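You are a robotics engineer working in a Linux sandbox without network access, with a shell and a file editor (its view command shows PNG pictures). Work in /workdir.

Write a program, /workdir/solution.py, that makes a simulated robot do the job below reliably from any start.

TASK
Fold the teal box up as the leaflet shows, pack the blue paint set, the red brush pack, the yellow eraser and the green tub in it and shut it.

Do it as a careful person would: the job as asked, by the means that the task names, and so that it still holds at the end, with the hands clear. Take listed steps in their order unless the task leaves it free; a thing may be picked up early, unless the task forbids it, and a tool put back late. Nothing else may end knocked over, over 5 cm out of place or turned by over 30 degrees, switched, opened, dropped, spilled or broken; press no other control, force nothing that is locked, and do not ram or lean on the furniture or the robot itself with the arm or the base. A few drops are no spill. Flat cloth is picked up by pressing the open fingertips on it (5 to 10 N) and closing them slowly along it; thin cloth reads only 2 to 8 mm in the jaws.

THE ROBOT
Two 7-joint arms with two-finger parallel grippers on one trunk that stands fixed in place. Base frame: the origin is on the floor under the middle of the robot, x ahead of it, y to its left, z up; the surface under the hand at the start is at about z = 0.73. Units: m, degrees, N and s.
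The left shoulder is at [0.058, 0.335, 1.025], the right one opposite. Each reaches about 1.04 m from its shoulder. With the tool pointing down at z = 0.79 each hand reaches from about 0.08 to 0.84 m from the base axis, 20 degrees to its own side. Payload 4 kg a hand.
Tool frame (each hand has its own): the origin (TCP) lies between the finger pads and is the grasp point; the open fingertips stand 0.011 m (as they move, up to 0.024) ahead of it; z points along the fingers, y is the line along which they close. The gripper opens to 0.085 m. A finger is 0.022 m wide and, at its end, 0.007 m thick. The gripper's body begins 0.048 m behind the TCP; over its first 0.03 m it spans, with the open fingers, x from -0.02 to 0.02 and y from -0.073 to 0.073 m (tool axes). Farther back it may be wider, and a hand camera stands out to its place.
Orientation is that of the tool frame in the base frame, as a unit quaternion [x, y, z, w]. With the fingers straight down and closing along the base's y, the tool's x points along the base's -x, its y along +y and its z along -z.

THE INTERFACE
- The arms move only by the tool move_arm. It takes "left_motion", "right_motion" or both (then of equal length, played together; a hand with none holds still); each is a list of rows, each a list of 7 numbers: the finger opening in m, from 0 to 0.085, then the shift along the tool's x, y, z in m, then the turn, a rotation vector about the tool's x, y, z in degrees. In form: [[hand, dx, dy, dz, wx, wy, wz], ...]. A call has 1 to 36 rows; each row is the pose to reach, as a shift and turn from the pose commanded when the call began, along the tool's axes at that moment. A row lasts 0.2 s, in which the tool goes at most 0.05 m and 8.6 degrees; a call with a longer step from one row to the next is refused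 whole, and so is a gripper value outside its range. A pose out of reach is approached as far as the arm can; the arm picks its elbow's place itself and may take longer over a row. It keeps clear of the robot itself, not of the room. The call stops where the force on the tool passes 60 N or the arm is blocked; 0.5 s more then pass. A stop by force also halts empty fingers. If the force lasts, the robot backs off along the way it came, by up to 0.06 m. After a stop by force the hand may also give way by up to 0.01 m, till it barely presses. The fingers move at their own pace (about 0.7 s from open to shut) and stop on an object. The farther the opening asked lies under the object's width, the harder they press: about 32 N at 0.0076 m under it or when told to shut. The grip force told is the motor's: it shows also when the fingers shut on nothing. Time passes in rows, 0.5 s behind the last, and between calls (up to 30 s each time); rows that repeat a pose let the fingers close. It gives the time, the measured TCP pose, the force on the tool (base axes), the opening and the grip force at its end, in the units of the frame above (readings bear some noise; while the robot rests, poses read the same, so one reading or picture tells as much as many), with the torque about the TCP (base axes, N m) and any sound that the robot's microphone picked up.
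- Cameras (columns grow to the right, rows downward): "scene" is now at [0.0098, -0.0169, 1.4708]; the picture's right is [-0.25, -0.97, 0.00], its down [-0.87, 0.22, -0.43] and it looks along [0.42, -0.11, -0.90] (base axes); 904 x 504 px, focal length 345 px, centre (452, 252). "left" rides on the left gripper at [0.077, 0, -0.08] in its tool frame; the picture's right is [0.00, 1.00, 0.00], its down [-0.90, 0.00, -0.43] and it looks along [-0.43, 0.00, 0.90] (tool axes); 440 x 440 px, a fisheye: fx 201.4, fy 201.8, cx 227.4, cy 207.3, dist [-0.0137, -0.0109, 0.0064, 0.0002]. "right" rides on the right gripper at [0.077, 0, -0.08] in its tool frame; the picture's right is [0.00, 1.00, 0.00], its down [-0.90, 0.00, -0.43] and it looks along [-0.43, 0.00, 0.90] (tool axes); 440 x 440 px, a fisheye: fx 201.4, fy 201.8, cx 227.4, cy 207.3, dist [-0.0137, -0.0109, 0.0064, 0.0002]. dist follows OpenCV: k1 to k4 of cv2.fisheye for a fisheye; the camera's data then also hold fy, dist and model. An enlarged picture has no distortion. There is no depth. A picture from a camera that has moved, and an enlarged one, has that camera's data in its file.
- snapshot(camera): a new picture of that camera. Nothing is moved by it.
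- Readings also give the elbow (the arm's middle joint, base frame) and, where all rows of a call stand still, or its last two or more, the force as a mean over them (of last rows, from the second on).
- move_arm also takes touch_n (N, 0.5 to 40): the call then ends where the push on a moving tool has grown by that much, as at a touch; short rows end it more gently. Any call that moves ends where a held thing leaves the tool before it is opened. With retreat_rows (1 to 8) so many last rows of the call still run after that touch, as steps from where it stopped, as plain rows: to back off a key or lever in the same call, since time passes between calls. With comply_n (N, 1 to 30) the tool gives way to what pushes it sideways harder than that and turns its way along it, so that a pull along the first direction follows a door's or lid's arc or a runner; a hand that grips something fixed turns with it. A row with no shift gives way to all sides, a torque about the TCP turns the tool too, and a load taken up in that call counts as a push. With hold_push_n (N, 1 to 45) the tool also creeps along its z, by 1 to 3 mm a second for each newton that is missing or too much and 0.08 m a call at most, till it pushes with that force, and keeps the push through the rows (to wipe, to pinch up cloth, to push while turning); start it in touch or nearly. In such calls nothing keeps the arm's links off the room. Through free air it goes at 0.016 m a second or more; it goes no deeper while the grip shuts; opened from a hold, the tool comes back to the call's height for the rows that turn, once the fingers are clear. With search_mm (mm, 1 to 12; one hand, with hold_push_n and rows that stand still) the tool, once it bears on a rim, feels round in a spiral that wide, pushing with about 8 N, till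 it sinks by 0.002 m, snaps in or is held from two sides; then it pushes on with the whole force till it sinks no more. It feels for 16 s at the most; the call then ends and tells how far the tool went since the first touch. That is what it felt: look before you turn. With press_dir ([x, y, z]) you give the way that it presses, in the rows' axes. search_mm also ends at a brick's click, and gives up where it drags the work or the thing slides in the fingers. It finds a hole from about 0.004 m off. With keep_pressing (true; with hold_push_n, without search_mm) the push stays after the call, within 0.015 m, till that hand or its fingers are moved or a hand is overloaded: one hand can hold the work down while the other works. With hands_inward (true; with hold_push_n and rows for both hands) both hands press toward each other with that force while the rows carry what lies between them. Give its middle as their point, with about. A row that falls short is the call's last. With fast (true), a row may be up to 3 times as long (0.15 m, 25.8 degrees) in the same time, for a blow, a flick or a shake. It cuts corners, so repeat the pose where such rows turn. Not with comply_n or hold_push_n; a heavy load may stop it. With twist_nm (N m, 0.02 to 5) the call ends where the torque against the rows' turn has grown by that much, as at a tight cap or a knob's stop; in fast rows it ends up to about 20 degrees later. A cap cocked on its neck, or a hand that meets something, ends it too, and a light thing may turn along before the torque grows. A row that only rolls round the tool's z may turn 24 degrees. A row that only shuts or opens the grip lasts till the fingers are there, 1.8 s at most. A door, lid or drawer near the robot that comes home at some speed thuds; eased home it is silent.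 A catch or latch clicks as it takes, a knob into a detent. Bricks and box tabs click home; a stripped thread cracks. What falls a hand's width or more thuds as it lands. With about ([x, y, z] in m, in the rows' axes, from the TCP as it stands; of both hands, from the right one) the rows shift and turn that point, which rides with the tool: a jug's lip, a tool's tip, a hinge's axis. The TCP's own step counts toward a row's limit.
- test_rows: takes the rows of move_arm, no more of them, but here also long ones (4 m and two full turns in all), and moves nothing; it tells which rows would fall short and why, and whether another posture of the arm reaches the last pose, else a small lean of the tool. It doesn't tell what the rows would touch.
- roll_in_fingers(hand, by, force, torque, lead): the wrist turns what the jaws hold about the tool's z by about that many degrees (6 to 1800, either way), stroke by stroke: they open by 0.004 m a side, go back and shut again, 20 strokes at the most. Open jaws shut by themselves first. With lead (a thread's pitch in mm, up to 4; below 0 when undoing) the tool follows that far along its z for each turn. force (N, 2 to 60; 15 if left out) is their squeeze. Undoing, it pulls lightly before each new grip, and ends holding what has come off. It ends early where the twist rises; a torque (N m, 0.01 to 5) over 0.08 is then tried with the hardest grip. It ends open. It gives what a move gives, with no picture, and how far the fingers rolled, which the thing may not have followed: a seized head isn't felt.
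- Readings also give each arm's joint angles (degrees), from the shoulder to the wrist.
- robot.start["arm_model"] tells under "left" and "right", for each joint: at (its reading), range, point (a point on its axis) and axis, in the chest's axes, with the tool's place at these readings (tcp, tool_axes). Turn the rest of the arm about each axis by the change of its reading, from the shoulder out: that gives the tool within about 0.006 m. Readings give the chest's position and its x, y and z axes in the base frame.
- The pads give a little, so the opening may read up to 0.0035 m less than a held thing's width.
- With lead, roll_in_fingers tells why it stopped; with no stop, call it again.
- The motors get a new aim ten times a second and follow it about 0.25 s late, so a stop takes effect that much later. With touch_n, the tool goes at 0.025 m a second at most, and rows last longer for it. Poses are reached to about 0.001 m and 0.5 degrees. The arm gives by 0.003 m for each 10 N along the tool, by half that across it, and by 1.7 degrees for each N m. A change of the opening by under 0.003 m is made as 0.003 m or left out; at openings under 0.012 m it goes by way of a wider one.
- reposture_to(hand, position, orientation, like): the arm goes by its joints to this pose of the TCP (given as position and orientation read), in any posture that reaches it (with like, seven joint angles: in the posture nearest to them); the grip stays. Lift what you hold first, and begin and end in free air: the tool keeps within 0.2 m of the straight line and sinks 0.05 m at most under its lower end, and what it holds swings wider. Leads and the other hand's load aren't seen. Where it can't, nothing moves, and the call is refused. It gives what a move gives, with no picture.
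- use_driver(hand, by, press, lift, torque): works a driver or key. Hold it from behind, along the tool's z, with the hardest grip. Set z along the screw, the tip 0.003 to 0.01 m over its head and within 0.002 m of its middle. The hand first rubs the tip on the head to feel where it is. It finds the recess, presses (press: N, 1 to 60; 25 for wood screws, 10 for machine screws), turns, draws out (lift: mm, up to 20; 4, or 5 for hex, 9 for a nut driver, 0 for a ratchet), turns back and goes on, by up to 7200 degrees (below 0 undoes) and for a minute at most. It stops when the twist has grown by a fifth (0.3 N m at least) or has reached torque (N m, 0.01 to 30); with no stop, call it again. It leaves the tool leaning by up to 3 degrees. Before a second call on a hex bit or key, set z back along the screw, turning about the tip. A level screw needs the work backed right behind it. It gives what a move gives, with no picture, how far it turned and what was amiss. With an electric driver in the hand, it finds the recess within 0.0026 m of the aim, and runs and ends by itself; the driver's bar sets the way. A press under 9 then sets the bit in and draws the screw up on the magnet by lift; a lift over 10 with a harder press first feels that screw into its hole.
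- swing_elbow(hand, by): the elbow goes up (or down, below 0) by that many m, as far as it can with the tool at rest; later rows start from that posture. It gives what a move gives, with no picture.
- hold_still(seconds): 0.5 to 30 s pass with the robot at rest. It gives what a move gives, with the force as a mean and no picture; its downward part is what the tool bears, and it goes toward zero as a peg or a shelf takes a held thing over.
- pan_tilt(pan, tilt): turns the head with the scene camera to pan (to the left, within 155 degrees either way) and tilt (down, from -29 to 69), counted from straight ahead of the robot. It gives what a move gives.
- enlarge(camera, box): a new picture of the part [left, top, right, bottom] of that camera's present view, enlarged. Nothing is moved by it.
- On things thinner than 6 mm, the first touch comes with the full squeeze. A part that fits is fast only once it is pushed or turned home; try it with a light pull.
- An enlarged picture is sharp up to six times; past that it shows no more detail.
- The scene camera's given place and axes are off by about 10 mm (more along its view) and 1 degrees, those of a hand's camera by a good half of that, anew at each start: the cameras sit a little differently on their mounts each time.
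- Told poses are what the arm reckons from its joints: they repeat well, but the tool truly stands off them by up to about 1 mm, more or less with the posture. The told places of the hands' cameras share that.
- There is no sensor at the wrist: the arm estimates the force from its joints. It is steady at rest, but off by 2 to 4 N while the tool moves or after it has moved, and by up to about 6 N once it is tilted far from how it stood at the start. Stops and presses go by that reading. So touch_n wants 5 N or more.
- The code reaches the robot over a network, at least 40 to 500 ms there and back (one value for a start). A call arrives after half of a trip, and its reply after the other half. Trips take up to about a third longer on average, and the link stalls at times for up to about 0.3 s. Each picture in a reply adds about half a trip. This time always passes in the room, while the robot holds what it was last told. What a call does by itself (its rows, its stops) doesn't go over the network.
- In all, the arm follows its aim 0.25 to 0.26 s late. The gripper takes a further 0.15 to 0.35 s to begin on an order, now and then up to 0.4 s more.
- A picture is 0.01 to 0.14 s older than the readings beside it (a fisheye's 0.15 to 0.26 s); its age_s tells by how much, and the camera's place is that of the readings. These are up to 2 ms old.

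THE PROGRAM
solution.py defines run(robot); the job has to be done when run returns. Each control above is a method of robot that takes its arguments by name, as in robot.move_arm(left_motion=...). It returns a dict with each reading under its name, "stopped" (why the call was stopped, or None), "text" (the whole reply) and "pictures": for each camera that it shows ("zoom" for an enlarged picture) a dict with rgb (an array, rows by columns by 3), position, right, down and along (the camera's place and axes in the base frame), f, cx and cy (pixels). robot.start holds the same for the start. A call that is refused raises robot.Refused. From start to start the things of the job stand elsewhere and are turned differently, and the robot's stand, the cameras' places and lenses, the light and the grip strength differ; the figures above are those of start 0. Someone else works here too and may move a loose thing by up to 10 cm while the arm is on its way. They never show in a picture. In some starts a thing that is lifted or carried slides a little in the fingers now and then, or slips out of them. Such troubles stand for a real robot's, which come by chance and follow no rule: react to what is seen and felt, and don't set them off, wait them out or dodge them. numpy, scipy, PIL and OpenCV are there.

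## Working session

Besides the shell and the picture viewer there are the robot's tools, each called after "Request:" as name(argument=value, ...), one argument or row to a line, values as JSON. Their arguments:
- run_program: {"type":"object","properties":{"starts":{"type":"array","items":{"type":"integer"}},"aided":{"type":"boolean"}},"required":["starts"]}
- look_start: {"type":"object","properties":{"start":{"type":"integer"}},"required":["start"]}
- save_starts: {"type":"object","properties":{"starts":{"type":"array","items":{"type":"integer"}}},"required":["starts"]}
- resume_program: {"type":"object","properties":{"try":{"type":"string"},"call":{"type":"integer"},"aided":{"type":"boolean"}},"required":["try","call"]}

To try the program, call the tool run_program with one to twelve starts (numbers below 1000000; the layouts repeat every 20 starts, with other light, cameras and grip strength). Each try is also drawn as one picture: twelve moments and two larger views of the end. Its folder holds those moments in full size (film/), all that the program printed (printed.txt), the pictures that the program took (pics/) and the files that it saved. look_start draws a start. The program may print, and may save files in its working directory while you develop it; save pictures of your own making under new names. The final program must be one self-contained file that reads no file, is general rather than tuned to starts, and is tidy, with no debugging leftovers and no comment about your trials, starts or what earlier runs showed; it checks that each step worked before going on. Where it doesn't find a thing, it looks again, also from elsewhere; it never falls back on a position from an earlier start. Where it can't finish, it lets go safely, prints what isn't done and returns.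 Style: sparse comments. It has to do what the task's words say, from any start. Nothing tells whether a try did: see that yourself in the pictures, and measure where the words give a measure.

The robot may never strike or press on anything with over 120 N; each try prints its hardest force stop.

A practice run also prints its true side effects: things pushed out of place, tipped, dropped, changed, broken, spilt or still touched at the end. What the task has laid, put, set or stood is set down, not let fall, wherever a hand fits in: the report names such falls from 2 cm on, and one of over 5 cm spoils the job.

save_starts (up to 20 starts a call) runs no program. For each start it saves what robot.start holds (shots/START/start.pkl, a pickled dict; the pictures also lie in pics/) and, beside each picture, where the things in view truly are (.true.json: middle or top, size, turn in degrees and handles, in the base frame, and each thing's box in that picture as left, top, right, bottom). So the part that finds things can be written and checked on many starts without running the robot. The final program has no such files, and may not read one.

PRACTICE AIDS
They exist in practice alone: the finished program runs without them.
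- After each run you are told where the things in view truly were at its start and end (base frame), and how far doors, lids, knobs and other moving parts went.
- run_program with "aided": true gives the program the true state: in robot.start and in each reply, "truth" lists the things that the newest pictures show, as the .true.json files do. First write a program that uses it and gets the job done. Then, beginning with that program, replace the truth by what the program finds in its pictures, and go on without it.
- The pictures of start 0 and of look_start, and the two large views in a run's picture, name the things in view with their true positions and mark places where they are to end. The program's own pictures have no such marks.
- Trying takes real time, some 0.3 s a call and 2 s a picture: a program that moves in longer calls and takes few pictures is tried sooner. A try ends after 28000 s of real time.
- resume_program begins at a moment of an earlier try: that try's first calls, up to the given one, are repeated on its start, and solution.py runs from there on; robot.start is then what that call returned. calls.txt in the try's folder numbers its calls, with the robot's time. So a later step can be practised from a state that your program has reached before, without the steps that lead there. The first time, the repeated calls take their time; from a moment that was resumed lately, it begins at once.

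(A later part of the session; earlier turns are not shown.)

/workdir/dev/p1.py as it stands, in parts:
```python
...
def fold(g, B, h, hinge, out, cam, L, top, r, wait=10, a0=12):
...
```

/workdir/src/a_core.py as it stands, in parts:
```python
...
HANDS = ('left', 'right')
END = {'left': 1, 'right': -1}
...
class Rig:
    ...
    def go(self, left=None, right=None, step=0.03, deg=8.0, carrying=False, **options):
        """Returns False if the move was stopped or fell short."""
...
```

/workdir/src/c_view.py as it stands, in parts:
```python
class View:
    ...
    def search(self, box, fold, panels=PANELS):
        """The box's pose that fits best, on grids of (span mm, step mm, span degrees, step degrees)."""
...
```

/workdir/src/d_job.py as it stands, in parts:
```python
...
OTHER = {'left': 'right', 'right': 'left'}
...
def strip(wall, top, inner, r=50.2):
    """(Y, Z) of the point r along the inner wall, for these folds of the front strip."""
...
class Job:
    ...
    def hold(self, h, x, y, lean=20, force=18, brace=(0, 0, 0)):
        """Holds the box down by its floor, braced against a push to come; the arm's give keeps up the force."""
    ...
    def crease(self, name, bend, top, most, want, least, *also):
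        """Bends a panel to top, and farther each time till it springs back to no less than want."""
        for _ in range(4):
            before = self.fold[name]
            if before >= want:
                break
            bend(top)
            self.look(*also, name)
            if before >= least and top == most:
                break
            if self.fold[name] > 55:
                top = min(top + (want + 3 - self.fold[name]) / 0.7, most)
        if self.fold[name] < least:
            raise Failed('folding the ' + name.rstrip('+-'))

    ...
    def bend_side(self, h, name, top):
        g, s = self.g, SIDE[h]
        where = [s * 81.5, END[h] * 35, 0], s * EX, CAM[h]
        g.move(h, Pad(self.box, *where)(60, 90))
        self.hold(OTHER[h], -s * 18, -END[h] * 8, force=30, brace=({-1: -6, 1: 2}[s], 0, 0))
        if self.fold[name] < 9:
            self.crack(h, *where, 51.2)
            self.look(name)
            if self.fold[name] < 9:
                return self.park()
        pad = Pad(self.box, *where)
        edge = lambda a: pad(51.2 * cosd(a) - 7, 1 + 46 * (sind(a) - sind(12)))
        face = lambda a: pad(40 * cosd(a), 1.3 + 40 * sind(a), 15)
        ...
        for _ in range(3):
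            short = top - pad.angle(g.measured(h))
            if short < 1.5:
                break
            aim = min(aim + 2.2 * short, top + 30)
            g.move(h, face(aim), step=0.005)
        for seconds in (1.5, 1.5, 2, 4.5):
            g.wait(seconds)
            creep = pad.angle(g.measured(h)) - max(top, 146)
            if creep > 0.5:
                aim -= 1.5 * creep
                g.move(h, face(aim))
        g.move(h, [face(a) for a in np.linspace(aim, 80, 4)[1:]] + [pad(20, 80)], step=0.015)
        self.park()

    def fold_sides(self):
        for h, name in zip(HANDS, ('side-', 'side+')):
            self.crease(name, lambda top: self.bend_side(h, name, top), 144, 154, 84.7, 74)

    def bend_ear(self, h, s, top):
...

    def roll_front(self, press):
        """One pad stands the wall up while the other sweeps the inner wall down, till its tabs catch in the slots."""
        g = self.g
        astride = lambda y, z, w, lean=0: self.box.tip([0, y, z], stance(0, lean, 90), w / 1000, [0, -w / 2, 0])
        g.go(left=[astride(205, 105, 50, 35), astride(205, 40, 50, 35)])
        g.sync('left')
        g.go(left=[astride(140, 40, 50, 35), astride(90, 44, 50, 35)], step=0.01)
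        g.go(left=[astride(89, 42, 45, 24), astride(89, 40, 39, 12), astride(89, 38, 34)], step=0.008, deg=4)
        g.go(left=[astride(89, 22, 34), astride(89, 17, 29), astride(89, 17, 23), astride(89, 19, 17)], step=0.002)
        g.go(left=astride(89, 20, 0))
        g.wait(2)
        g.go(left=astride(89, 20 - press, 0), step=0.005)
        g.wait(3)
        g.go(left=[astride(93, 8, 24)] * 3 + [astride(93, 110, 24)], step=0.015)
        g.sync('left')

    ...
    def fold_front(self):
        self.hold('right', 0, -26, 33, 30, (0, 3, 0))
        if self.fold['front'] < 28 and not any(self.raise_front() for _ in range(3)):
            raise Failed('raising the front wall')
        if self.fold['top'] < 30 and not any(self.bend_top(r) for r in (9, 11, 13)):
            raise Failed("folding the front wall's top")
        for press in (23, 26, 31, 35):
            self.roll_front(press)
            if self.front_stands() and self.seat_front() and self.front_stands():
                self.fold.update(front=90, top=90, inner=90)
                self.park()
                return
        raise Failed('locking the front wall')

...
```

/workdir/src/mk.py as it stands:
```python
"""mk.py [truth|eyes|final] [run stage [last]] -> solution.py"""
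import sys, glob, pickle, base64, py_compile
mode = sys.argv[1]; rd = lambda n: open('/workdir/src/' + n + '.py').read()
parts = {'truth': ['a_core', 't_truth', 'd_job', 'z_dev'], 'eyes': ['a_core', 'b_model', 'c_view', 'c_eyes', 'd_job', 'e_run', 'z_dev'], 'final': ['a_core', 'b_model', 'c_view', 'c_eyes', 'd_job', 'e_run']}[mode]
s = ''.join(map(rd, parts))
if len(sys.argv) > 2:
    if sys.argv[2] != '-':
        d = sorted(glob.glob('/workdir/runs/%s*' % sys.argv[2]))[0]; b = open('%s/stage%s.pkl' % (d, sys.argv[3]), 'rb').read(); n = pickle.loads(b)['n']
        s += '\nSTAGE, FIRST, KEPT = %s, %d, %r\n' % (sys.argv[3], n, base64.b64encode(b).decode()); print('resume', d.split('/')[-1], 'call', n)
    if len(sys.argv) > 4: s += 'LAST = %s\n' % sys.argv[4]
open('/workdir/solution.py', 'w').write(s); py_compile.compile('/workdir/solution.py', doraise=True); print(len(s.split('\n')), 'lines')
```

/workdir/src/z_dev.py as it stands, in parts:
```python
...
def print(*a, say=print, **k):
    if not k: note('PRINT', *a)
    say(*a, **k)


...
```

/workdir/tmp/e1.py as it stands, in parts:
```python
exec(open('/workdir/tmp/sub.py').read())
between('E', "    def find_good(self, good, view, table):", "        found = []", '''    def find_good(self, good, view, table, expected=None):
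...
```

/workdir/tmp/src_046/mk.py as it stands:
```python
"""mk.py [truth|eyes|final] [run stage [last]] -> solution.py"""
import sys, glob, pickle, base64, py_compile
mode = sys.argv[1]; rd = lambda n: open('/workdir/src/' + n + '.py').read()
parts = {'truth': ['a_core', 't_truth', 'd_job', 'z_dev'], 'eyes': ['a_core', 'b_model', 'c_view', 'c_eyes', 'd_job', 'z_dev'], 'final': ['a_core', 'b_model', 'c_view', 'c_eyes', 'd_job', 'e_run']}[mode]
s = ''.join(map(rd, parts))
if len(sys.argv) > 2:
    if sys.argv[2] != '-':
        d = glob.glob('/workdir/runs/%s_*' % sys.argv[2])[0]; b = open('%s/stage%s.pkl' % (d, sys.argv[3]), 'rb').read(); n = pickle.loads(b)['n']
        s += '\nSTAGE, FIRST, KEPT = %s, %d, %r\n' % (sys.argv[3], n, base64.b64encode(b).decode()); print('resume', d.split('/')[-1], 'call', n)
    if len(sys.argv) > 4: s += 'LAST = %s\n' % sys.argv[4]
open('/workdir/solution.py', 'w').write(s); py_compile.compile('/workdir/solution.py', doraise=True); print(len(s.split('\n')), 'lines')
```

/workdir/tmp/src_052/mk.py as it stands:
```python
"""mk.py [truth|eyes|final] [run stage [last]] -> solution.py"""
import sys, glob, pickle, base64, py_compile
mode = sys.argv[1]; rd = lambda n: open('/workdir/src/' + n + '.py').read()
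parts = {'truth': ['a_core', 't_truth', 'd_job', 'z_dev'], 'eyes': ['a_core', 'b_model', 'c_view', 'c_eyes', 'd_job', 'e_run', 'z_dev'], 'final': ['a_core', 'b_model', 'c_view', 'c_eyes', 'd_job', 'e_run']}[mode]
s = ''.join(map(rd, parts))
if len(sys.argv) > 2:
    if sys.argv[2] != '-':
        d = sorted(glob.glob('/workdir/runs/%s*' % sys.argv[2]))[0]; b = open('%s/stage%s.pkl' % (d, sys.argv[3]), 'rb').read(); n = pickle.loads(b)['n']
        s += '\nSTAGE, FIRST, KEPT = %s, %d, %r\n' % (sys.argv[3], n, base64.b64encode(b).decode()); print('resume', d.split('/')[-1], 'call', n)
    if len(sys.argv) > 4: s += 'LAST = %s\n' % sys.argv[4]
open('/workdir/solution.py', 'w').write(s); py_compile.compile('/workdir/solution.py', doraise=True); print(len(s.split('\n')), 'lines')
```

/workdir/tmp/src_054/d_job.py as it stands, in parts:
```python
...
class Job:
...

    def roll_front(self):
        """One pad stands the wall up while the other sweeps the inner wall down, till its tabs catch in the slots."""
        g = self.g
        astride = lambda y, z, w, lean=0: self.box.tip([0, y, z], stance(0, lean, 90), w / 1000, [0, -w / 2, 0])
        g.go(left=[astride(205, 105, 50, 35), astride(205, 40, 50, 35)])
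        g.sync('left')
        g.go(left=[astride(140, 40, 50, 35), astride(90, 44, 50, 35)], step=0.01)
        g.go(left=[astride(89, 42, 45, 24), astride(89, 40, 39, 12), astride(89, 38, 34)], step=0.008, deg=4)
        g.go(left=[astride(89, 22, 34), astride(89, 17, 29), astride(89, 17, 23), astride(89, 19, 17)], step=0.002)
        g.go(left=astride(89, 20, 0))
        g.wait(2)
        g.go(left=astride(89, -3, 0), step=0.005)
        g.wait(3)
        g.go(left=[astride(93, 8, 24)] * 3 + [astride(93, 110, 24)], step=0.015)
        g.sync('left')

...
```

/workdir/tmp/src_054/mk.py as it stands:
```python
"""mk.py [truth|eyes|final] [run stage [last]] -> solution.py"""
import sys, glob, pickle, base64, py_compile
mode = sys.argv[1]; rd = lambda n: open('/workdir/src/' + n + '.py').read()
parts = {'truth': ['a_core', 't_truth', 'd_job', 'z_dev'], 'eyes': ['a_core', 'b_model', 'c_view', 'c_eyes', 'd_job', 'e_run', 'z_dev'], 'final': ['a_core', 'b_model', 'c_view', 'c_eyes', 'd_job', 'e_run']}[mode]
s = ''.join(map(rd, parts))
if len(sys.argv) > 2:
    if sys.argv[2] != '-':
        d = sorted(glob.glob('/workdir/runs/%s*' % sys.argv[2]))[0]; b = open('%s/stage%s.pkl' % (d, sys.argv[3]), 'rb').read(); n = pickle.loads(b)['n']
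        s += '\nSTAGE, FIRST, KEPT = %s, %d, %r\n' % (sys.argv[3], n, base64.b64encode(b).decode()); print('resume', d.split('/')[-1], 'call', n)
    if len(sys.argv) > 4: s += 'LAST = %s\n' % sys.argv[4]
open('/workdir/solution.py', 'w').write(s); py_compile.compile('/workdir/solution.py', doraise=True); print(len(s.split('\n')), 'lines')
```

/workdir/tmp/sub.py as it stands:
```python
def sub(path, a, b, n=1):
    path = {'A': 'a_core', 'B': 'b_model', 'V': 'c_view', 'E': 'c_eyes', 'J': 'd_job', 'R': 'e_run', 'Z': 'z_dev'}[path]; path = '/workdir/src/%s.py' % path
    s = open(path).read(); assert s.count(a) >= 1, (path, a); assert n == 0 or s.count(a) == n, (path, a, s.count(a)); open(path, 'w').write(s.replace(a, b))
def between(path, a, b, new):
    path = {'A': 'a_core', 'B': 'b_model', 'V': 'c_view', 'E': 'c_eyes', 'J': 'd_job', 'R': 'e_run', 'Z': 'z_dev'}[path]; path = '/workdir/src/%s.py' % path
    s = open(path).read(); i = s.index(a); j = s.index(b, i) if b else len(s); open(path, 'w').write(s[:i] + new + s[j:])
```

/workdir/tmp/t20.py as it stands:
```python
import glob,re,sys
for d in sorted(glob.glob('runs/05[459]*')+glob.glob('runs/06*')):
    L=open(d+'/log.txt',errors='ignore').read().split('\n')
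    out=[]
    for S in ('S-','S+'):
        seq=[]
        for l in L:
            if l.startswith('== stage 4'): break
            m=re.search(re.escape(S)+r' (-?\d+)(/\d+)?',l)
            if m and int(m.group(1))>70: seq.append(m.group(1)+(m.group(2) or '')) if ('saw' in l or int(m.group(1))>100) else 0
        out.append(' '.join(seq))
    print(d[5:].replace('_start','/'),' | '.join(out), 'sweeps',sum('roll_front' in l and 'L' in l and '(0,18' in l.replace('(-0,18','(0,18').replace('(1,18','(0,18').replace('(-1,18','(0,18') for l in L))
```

```bash
cd /workdir && cat > tmp/e.py <<'E'
exec(open('tmp/sub.py').read())
sub('J', "self.hold(OTHER[h], -s * 18, -END[h] * 8, force=30, brace=({-1: -6, 1: 2}[s], 0, 0))", "self.hold(OTHER[h], 6 - s * 26, -END[h] * 14, force=30, brace=(s * 4 - 2, 0, 0))")
E
python3 tmp/e.py; python3 src/mk.py eyes; python3 dev/dry.py 1 5 2>&1 | cut -c1-120; python3 src/mk.py eyes 062_start47 4 5
```

```text
1546 lines
dry 1 257 calls, 735 s
call 0 reach right 0.002 q[-4.0, 14.0, -10.0, 92.0, 2.0, 74.0, 173.0] attempt:1369>survey:800>go2:1526>play2:1513>play:1
call 102 hands 14 mm attempt:1369>fold_ears:976>fold_ear_pair:963>crease:877><lambda>:963>bend_ear:955>go2:1526>play2:15
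dry 5 253 calls, 725 s
resume 062_start47 call 208
1549 lines
```

Request:
resume_program(
  try="062_start47",
  call=208,
  aided=true,
)

```text
start 47: the program ran to its end; ended at 642 s after 70 calls; force stops 0; side effects: starter box is still touched; picture: runs/063_start47/film.png
truly, at the start (base frame, m): teal box middle [0.497, -0.15, 0.731], turned -171.0 degrees; blue paint set middle [0.565, 0.235, 0.752], turned -163.0 degrees; teal box inside top [0.497, -0.152, 0.733], turned -171.0 degrees; red brush pack middle [0.591, 0.151, 0.751], turned -163.0 degrees; yellow eraser middle [0.576, 0.34, 0.751], turned -163.0 degrees; green tub middle [0.496, 0.315, 0.76], turned -163.0 degrees; teal box front wall middle [0.479, -0.039, 0.731], turned to -0.0 degrees (shut 90.0, open 0.0); teal box left front ear middle [0.585, -0.022, 0.731], turned to -0.0 degrees (shut 90.0, open 0.0); teal box left side middle [0.603, -0.133, 0.731], turned to -0.0 degrees (shut 90.0, open 0.0); teal box wall top middle [0.475, -0.011, 0.731], turned to -0.0 degrees (shut 90.0, open 0.0); teal box inner wall middle [0.47, 0.017, 0.731], turned to -0.0 degrees (shut 90.0, open 0.0); teal box right front ear middle [0.374, -0.056, 0.731], turned to -0.0 degrees (shut 90.0, open 0.0); starter goods board middle [0.561, 0.247, 0.736], turned -163.0 degrees; teal box right side middle [0.391, -0.167, 0.731], turned to -0.0 degrees (shut 90.0, open 0.0); teal box back wall middle [0.515, -0.261, 0.731], turned to -0.0 degrees (shut 90.0, open 0.0); teal box left back ear middle [0.621, -0.243, 0.731], turned to 0.0 degrees (shut 90.0, open 0.0)
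truly, at the end (base frame, m): teal box middle [0.471, -0.195, 0.731], turned 168.0 degrees; blue paint set middle [0.565, 0.235, 0.752], turned -163.0 degrees; teal box inside top [0.471, -0.197, 0.733], turned 168.0 degrees; red brush pack middle [0.591, 0.151, 0.751], turned -163.0 degrees; yellow eraser middle [0.576, 0.34, 0.751], turned -163.0 degrees; green tub middle [0.496, 0.315, 0.76], turned -163.0 degrees; teal box left back ear middle [0.507, -0.288, 0.759], turned to 90.4 degrees (shut 90.0, open 0.0); teal box right back ear middle [0.399, -0.265, 0.76], turned to 91.0 degrees (shut 90.0, open 0.0); teal box back wall middle [0.448, -0.305, 0.731], turned to 0.0 degrees (shut 90.0, open 0.0); teal box left side middle [0.552, -0.213, 0.757], turned to 86.2 degrees (shut 90.0, open 0.0); teal box right side middle [0.389, -0.178, 0.757], turned to 83.7 degrees (shut 90.0, open 0.0); teal box wall top middle [0.496, -0.08, 0.776], turned to 36.8 degrees (shut 90.0, open 0.0); teal box inner wall middle [0.491, -0.104, 0.787], turned to 71.3 degrees (shut 90.0, open 0.0); teal box front wall middle [0.492, -0.095, 0.752], turned to 52.5 degrees (shut 90.0, open 0.0); teal box right front ear middle [0.435, -0.101, 0.76], turned to 87.9 degrees (shut 90.0, open 0.0); teal box left front ear middle [0.542, -0.124, 0.759], turned to 86.7 degrees (shut 90.0, open 0.0)
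truly, parts that move: teal box front wall turns from 90 (shut) to 0 (open) degrees: -0 at the start, -0.1 to 92 on the way, 52.5 at the end; teal box left front ear turns from 90 (shut) to 0 (open) degrees: -0 at the start, -22.6 to 146.8 on the way, 86.7 at the end; teal box left side turns from 90 (shut) to 0 (open) degrees: -0 at the start, -0 to 144.3 on the way, 86.2 at the end; teal box wall top turns from 90 (shut) to 0 (open) degrees: -0 at the start, -1.3 to 67.8 on the way, 36.8 at the end; teal box inner wall turns from 90 (shut) to 0 (open) degrees: -0 at the start, -0 to 120.9 on the way, 71.3 at the end; teal box right front ear turns from 90 (shut) to 0 (open) degrees: -0 at the start, -11.4 to 157.7 on the way, 87.9 at the end; teal box right side turns from 90 (shut) to 0 (open) degrees: -0 at the start, -0 to 140.1 on the way, 83.7 at the end; teal box back wall turns from 90 (shut) to 0 (open) degrees: -0 at the start, -0.3 to 0.1 on the way, 0 at the end
FAILED locking the front wall
```

```bash
cd /workdir && cat > fl.sh <<'E'
#!/bin/bash
# fl.sh RUN : the front wall's log, condensed
awk '/== stage 4/{p=1} /== stage 5/{p=0} p' runs/$1/log.txt | grep -a 'bend_top\|roll_front\|seat\|saw\|PRINT' | grep -v ' t[0-9]*$' | sed 's/ t[0-9]* / /; s/^ *[0-9]* //; s/ELBOW[0-9.]* //; s/L-\?[0-9]*(/(/; s/R[0-9]*(.*w5[0-9.]* g[0-9]*//; s/roll_front/r/' | cut -c1-100
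E
chmod +x fl.sh; ./fl.sh 063_start47 | grep -v '(-\?[01],18[45]\|(-\?[01],7[01],5'
```

```text
saw F 40/40
bend_top:1001 (-0,160,43.5) w0.0 g23
bend_top:1003 (1,93,67.4) e(1,3,1) F(-0,6,3) w0.0 g18 I36 T7 F91 EF+ 96
bend_top:1005 (2,81,57.5) e(2,1,27) F(-13,12,40) w0.0 g19 T58 I30 EF+ 116 EF- 107
bend_top:1006 T68 I22 EF+ 111 S- 86
bend_top:1008 (0,131,125.3) w0.0 g23 I29 S- 84 T37 F52 EF- 92 EF+ 87
r:1023 (1,72,43.2) e(1,0,5) F(-1,6,8) w34.5 g3 T56 I62 F91 EF- 94 EF+ 95
r:1024 (2,82,21.5) e(2,1,3) w17.5 g7 T60 I106 EF+ 90 EF- 90 S- 87
r:1025 (2,85,20.8) e(2,-4,1) F(5,-4,-1) w9.2 g28 T64 I116 S+ 88
r:1027 (2,86,19.1) e(2,-3,22) F(-6,6,32) w9.2 g29
r:1029 (0,81,110.4) w24.1 I68 S+ 86 S- 84 T37 F52 EF+ 87
saw F 48/52
r:1023 (0,72,40.0) e(0,0,2) w34.1 T41 I83 F90 EF+ 92 EF- 93
r:1024 (2,81,21.5) e(2,0,2) w18.5 g4 T52 I111 EF+ 90 EF- 90 S- 87
r:1025 (-0,85,19.9) e(-0,-4,0) w9.2 g28 T59 I121
r:1026 S+ 88
r:1027 (1,85,14.5) e(1,-3,21) F(-8,5,32) w9.2 g28  I119 T60
r:1028 I117 T63
r:1029 (-0,81,108.4) e(-0,-1,-2) w24.1 I71 S+ 86 S- 84 T37 F52 EF+ 87
saw F 48/52
r:1023 (0,72,40.3) e(0,0,2) w34.5 T40 I83 F90 EF- 93 EF+ 92
r:1024 (1,79,22.1) e(1,-1,3) w21.6 g15 T48 I111 EF+ 90 EF- 90 S- 86
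r:1025 (1,85,21.6) e(1,-4,2) w9.2 g8 T59 I120
r:1026 S+ 88 S- 88
r:1027 (2,85,10.6) e(2,-4,22) F(-6,4,32) w9.2 g27 I118 T62
r:1028 I116 T64
r:1029 (0,81,109.7) w24.1 I71 S+ 86 S- 84 T37 F52 EF+ 87
saw F 48/52
r:1023 (0,73,38.7) w34.8 T41 I86
r:1024 (1,80,22.8) e(1,-1,4) w21.2 g13 T48 I111 F89 S- 86
r:1025 (1,85,21.0) e(1,-3,1) F(3,-5,0) w9.2 g20 T58 I121
r:1026 S+ 88
r:1027 (4,85,3.9) e(4,-4,19) F(-3,4,27) w9.2 g20 I119 T61 S- 88
r:1029 (0,81,110.4) w24.4 I71 S+ 86 S- 84 T37 F52 EF- 88 EF+ 87
saw F 48/52
PRINT FAILED locking the front wall
```

```bash
cd /workdir && cat > tmp/t22.py <<'E'
import glob,re
for d in sorted(glob.glob('runs/05[459]*')+glob.glob('runs/06[02]*')):
    L=open(d+'/log.txt',errors='ignore').read().split('\n')
    st={};out=''
    k=0
    for l in L:
        if 'saw' not in l:
            for n,v in re.findall(r' (S[-+] |E[FB][-+] |[TIF])(-?\d+)(?![\d(/])',l): st[n.strip()]=int(v)
        if 'bend_top' in l:
            k+=1
            if k==1: out+='S %d/%d EF %d/%d'%(st['S-'],st['S+'],st['EF-'],st['EF+'])
            if k==2: out+=' | F%d EF %d/%d'%(st['F'],st['EF-'],st['EF+'])
            if k==3: out+=' | %s T%d EF %d/%d'%(re.search(r'\((.*?)\)',l).group(1)+' '+re.search(r'F\((.*?)\)',l).group(1),st['T'],st['EF-'],st['EF+'])
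            if k==4: out+=' > T%d I%d'%(st['T'],st['I'])
            if k==5: out+=' rest T%d'%st['T']
    s=[l for l in L if 'bend_side' in l and 'S+ 13' in l]
    if out: print(d[5:].replace('_start','/'),out, s and re.search(r'e\(.*?\)|$',s[0]).group(0))
E
python3 tmp/t22.py
```

```text
054/10 S 86/87 EF 89/86 | F90 EF 89/90 | 1,80,56.5 -12,10,34 T68 EF 99/100 > T74 I20 rest T41 e(3,0,5)
054/4 S 87/87 EF 90/86 | F90 EF 90/90 | 0,79,54.3 -6,9,40 T76 EF 94/95 > T92 I28 rest T52 e(2,1,5)
054/7 S 88/84 EF 89/88 | F90 EF 89/90 | 0,79,55.1 -12,10,38 T60 EF 106/98 > T74 I22 rest T40 e(3,-0,4)
055/0 S 91/87 EF 90/89 | F90 EF 90/89 | 1,79,53.0 -8,9,35 T88 EF 96/94 > T92 I30 rest T53 e(3,1,5)
055/12 S 88/87 EF 90/88 | F90 EF 90/90 | 1,80,54.5 -10,10,37 T76 EF 95/95 > T90 I27 rest T50 e(3,0,5)
055/16 S 88/88 EF 89/87 | F90 EF 89/90 | -0,80,52.7 -8,9,36 T89 EF 91/90 > T93 I29 rest T53 e(3,0,5)
055/17 S 88/86 EF 89/88 | F90 EF 89/90 | 0,80,54.9 -10,10,37 T71 EF 98/96 > T82 I22 rest T46 e(4,0,4)
055/2 S 88/85 EF 91/88 | F90 EF 91/90 | 1,80,55.8 -9,9,36 T66 EF 108/100 > T77 I16 rest T43 e(3,1,4)
059/23 S 88/86 EF 88/87 | F90 EF 90/90 | 1,80,54.0 -10,11,34 T72 EF 98/96 > T83 I22 rest T46 e(2,0,5)
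059/25 S 88/88 EF 89/88 | F90 EF 89/90 | 1,80,53.7 -10,13,39 T81 EF 94/94 > T92 I32 rest T53 e(4,1,4)
059/26 S 89/86 EF 90/88 | F90 EF 90/90 | -1,80,55.0 -10,10,36 T69 EF 100/97 > T84 I19 rest T46 e(3,0,4)
059/28 S 87/87 EF 90/89 | F90 EF 90/89 | 1,79,55.3 -8,11,37 T75 EF 95/94 > T90 I28 rest T51 e(4,0,5)
059/29 S 88/87 EF 89/88 | F90 EF 89/90 | 1,80,54.2 -8,12,37 T78 EF 95/94 > T90 I26 rest T51 e(3,1,5)
059/31 S 87/87 EF 90/87 | F90 EF 90/90 | 0,80,54.7 -12,13,35 T75 EF 94/95 > T90 I27 rest T50 e(4,0,5)
060/33 S 88/87 EF 90/89 | F90 EF 90/89 | 0,81,54.7 -9,10,35 T76 EF 95/94 > T90 I27 rest T51 e(3,-0,5)
060/35 S 88/88 EF 90/88 | F90 EF 90/90 | 1,80,54.7 -9,12,39 T79 EF 96/94 > T92 I26 rest T52 e(4,-0,5)
060/38 S 90/86 EF 87/87 | F90 EF 90/90 | 1,78,53.6 -8,7,34 T80 EF 96/95 > T91 I25 rest T51 e(3,-1,5)
060/39 S 88/86 EF 89/87 | F90 EF 89/90 | 1,80,55.3 -12,11,34 T68 EF 101/97 > T80 I20 rest T44 e(3,-0,5)
060/43 S 89/88 EF 92/87 | F90 EF 92/90 | -0,81,54.9 -11,12,39 T78 EF 99/96 > T90 I20 rest T50 e(4,-0,5)
060/51 S 92/87 EF 90/88 | F90 EF 90/90 | 1,79,53.3 -7,7,31 T89 EF 90/90 > T92 I28 rest T53 e(3,-0,4)
062/30 S 87/87 EF 93/86 | F91 EF 93/90 | 1,80,55.8 -13,7,33 T69 EF 98/96 > T78 I21 rest T43 e(3,0,4)
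062/32 S 86/87 EF 88/88 | F90 EF 90/90 | 1,79,54.6 -10,9,35 T76 EF 95/94 > T90 I27 rest T51 e(3,2,5)
062/34 S 88/86 EF 91/87 | F90 EF 91/90 | 0,80,56.0 -13,10,40 T70 EF 101/98 > T82 I16 rest T46 e(2,1,4)
062/40 S 88/86 EF 92/88 | F91 EF 92/91 | 0,80,55.9 -9,10,38 T71 EF 100/98 > T80 I20 rest T44 e(3,0,5)
062/45 S 86/88 EF 89/88 | F90 EF 89/90 | 0,79,54.2 -8,10,40 T75 EF 95/94 > T91 I30 rest T51 e(4,1,5)
062/47 S 84/86 EF 92/87 | F91 EF 92/94 | 1,82,57.6 -12,13,41 T59 EF 106/116 > T68 I21 rest T37 e(3,-0,4)
062/71 S 87/87 EF 88/86 | F90 EF 90/90 | -0,79,54.7 -11,8,31 T73 EF 94/95 > T88 I25 rest T49 e(4,-0,5)
```

```bash
cd /workdir && cat > tmp/e.py <<'E'
exec(open('tmp/sub.py').read())
sub('J', "    def roll_front(self, press):", "    def roll_front(self):")
sub('J', "g.go(left=astride(89, 20 - press, 0), step=0.005)", "g.go(left=astride(89, -3, 0), step=0.005)")
sub('J', """        for press in (23, 26, 31, 35):
            self.roll_front(press)
""", """        for _ in range(4):
            self.roll_front()
""")
sub('J', """        for h, name in zip(HANDS, ('side-', 'side+')):
            self.crease(name, lambda top: self.bend_side(h, name, top), 144, 154, 84.7, 74)
""", """        \"\"\"The sides must end nearly upright, or their ears stand in the way of the front wall's top.\"\"\"
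        for h, name, top in zip(HANDS, ('side-', 'side+'), (146, 144)):
            self.crease(name, lambda top: self.bend_side(h, name, top), top, 154, 85.3, 74)
""")
sub('J', "max(top, 146)", "max(top, 147)")
sub('J', "(want + 3 - self.fold[name]) / 0.7", "(want + 2 - self.fold[name]) / 0.7")
E
python3 tmp/e.py; python3 src/mk.py eyes; python3 dev/dry.py 1 2>&1 | cut -c1-120
```

```text
1547 lines
dry 1 257 calls, 735 s
```

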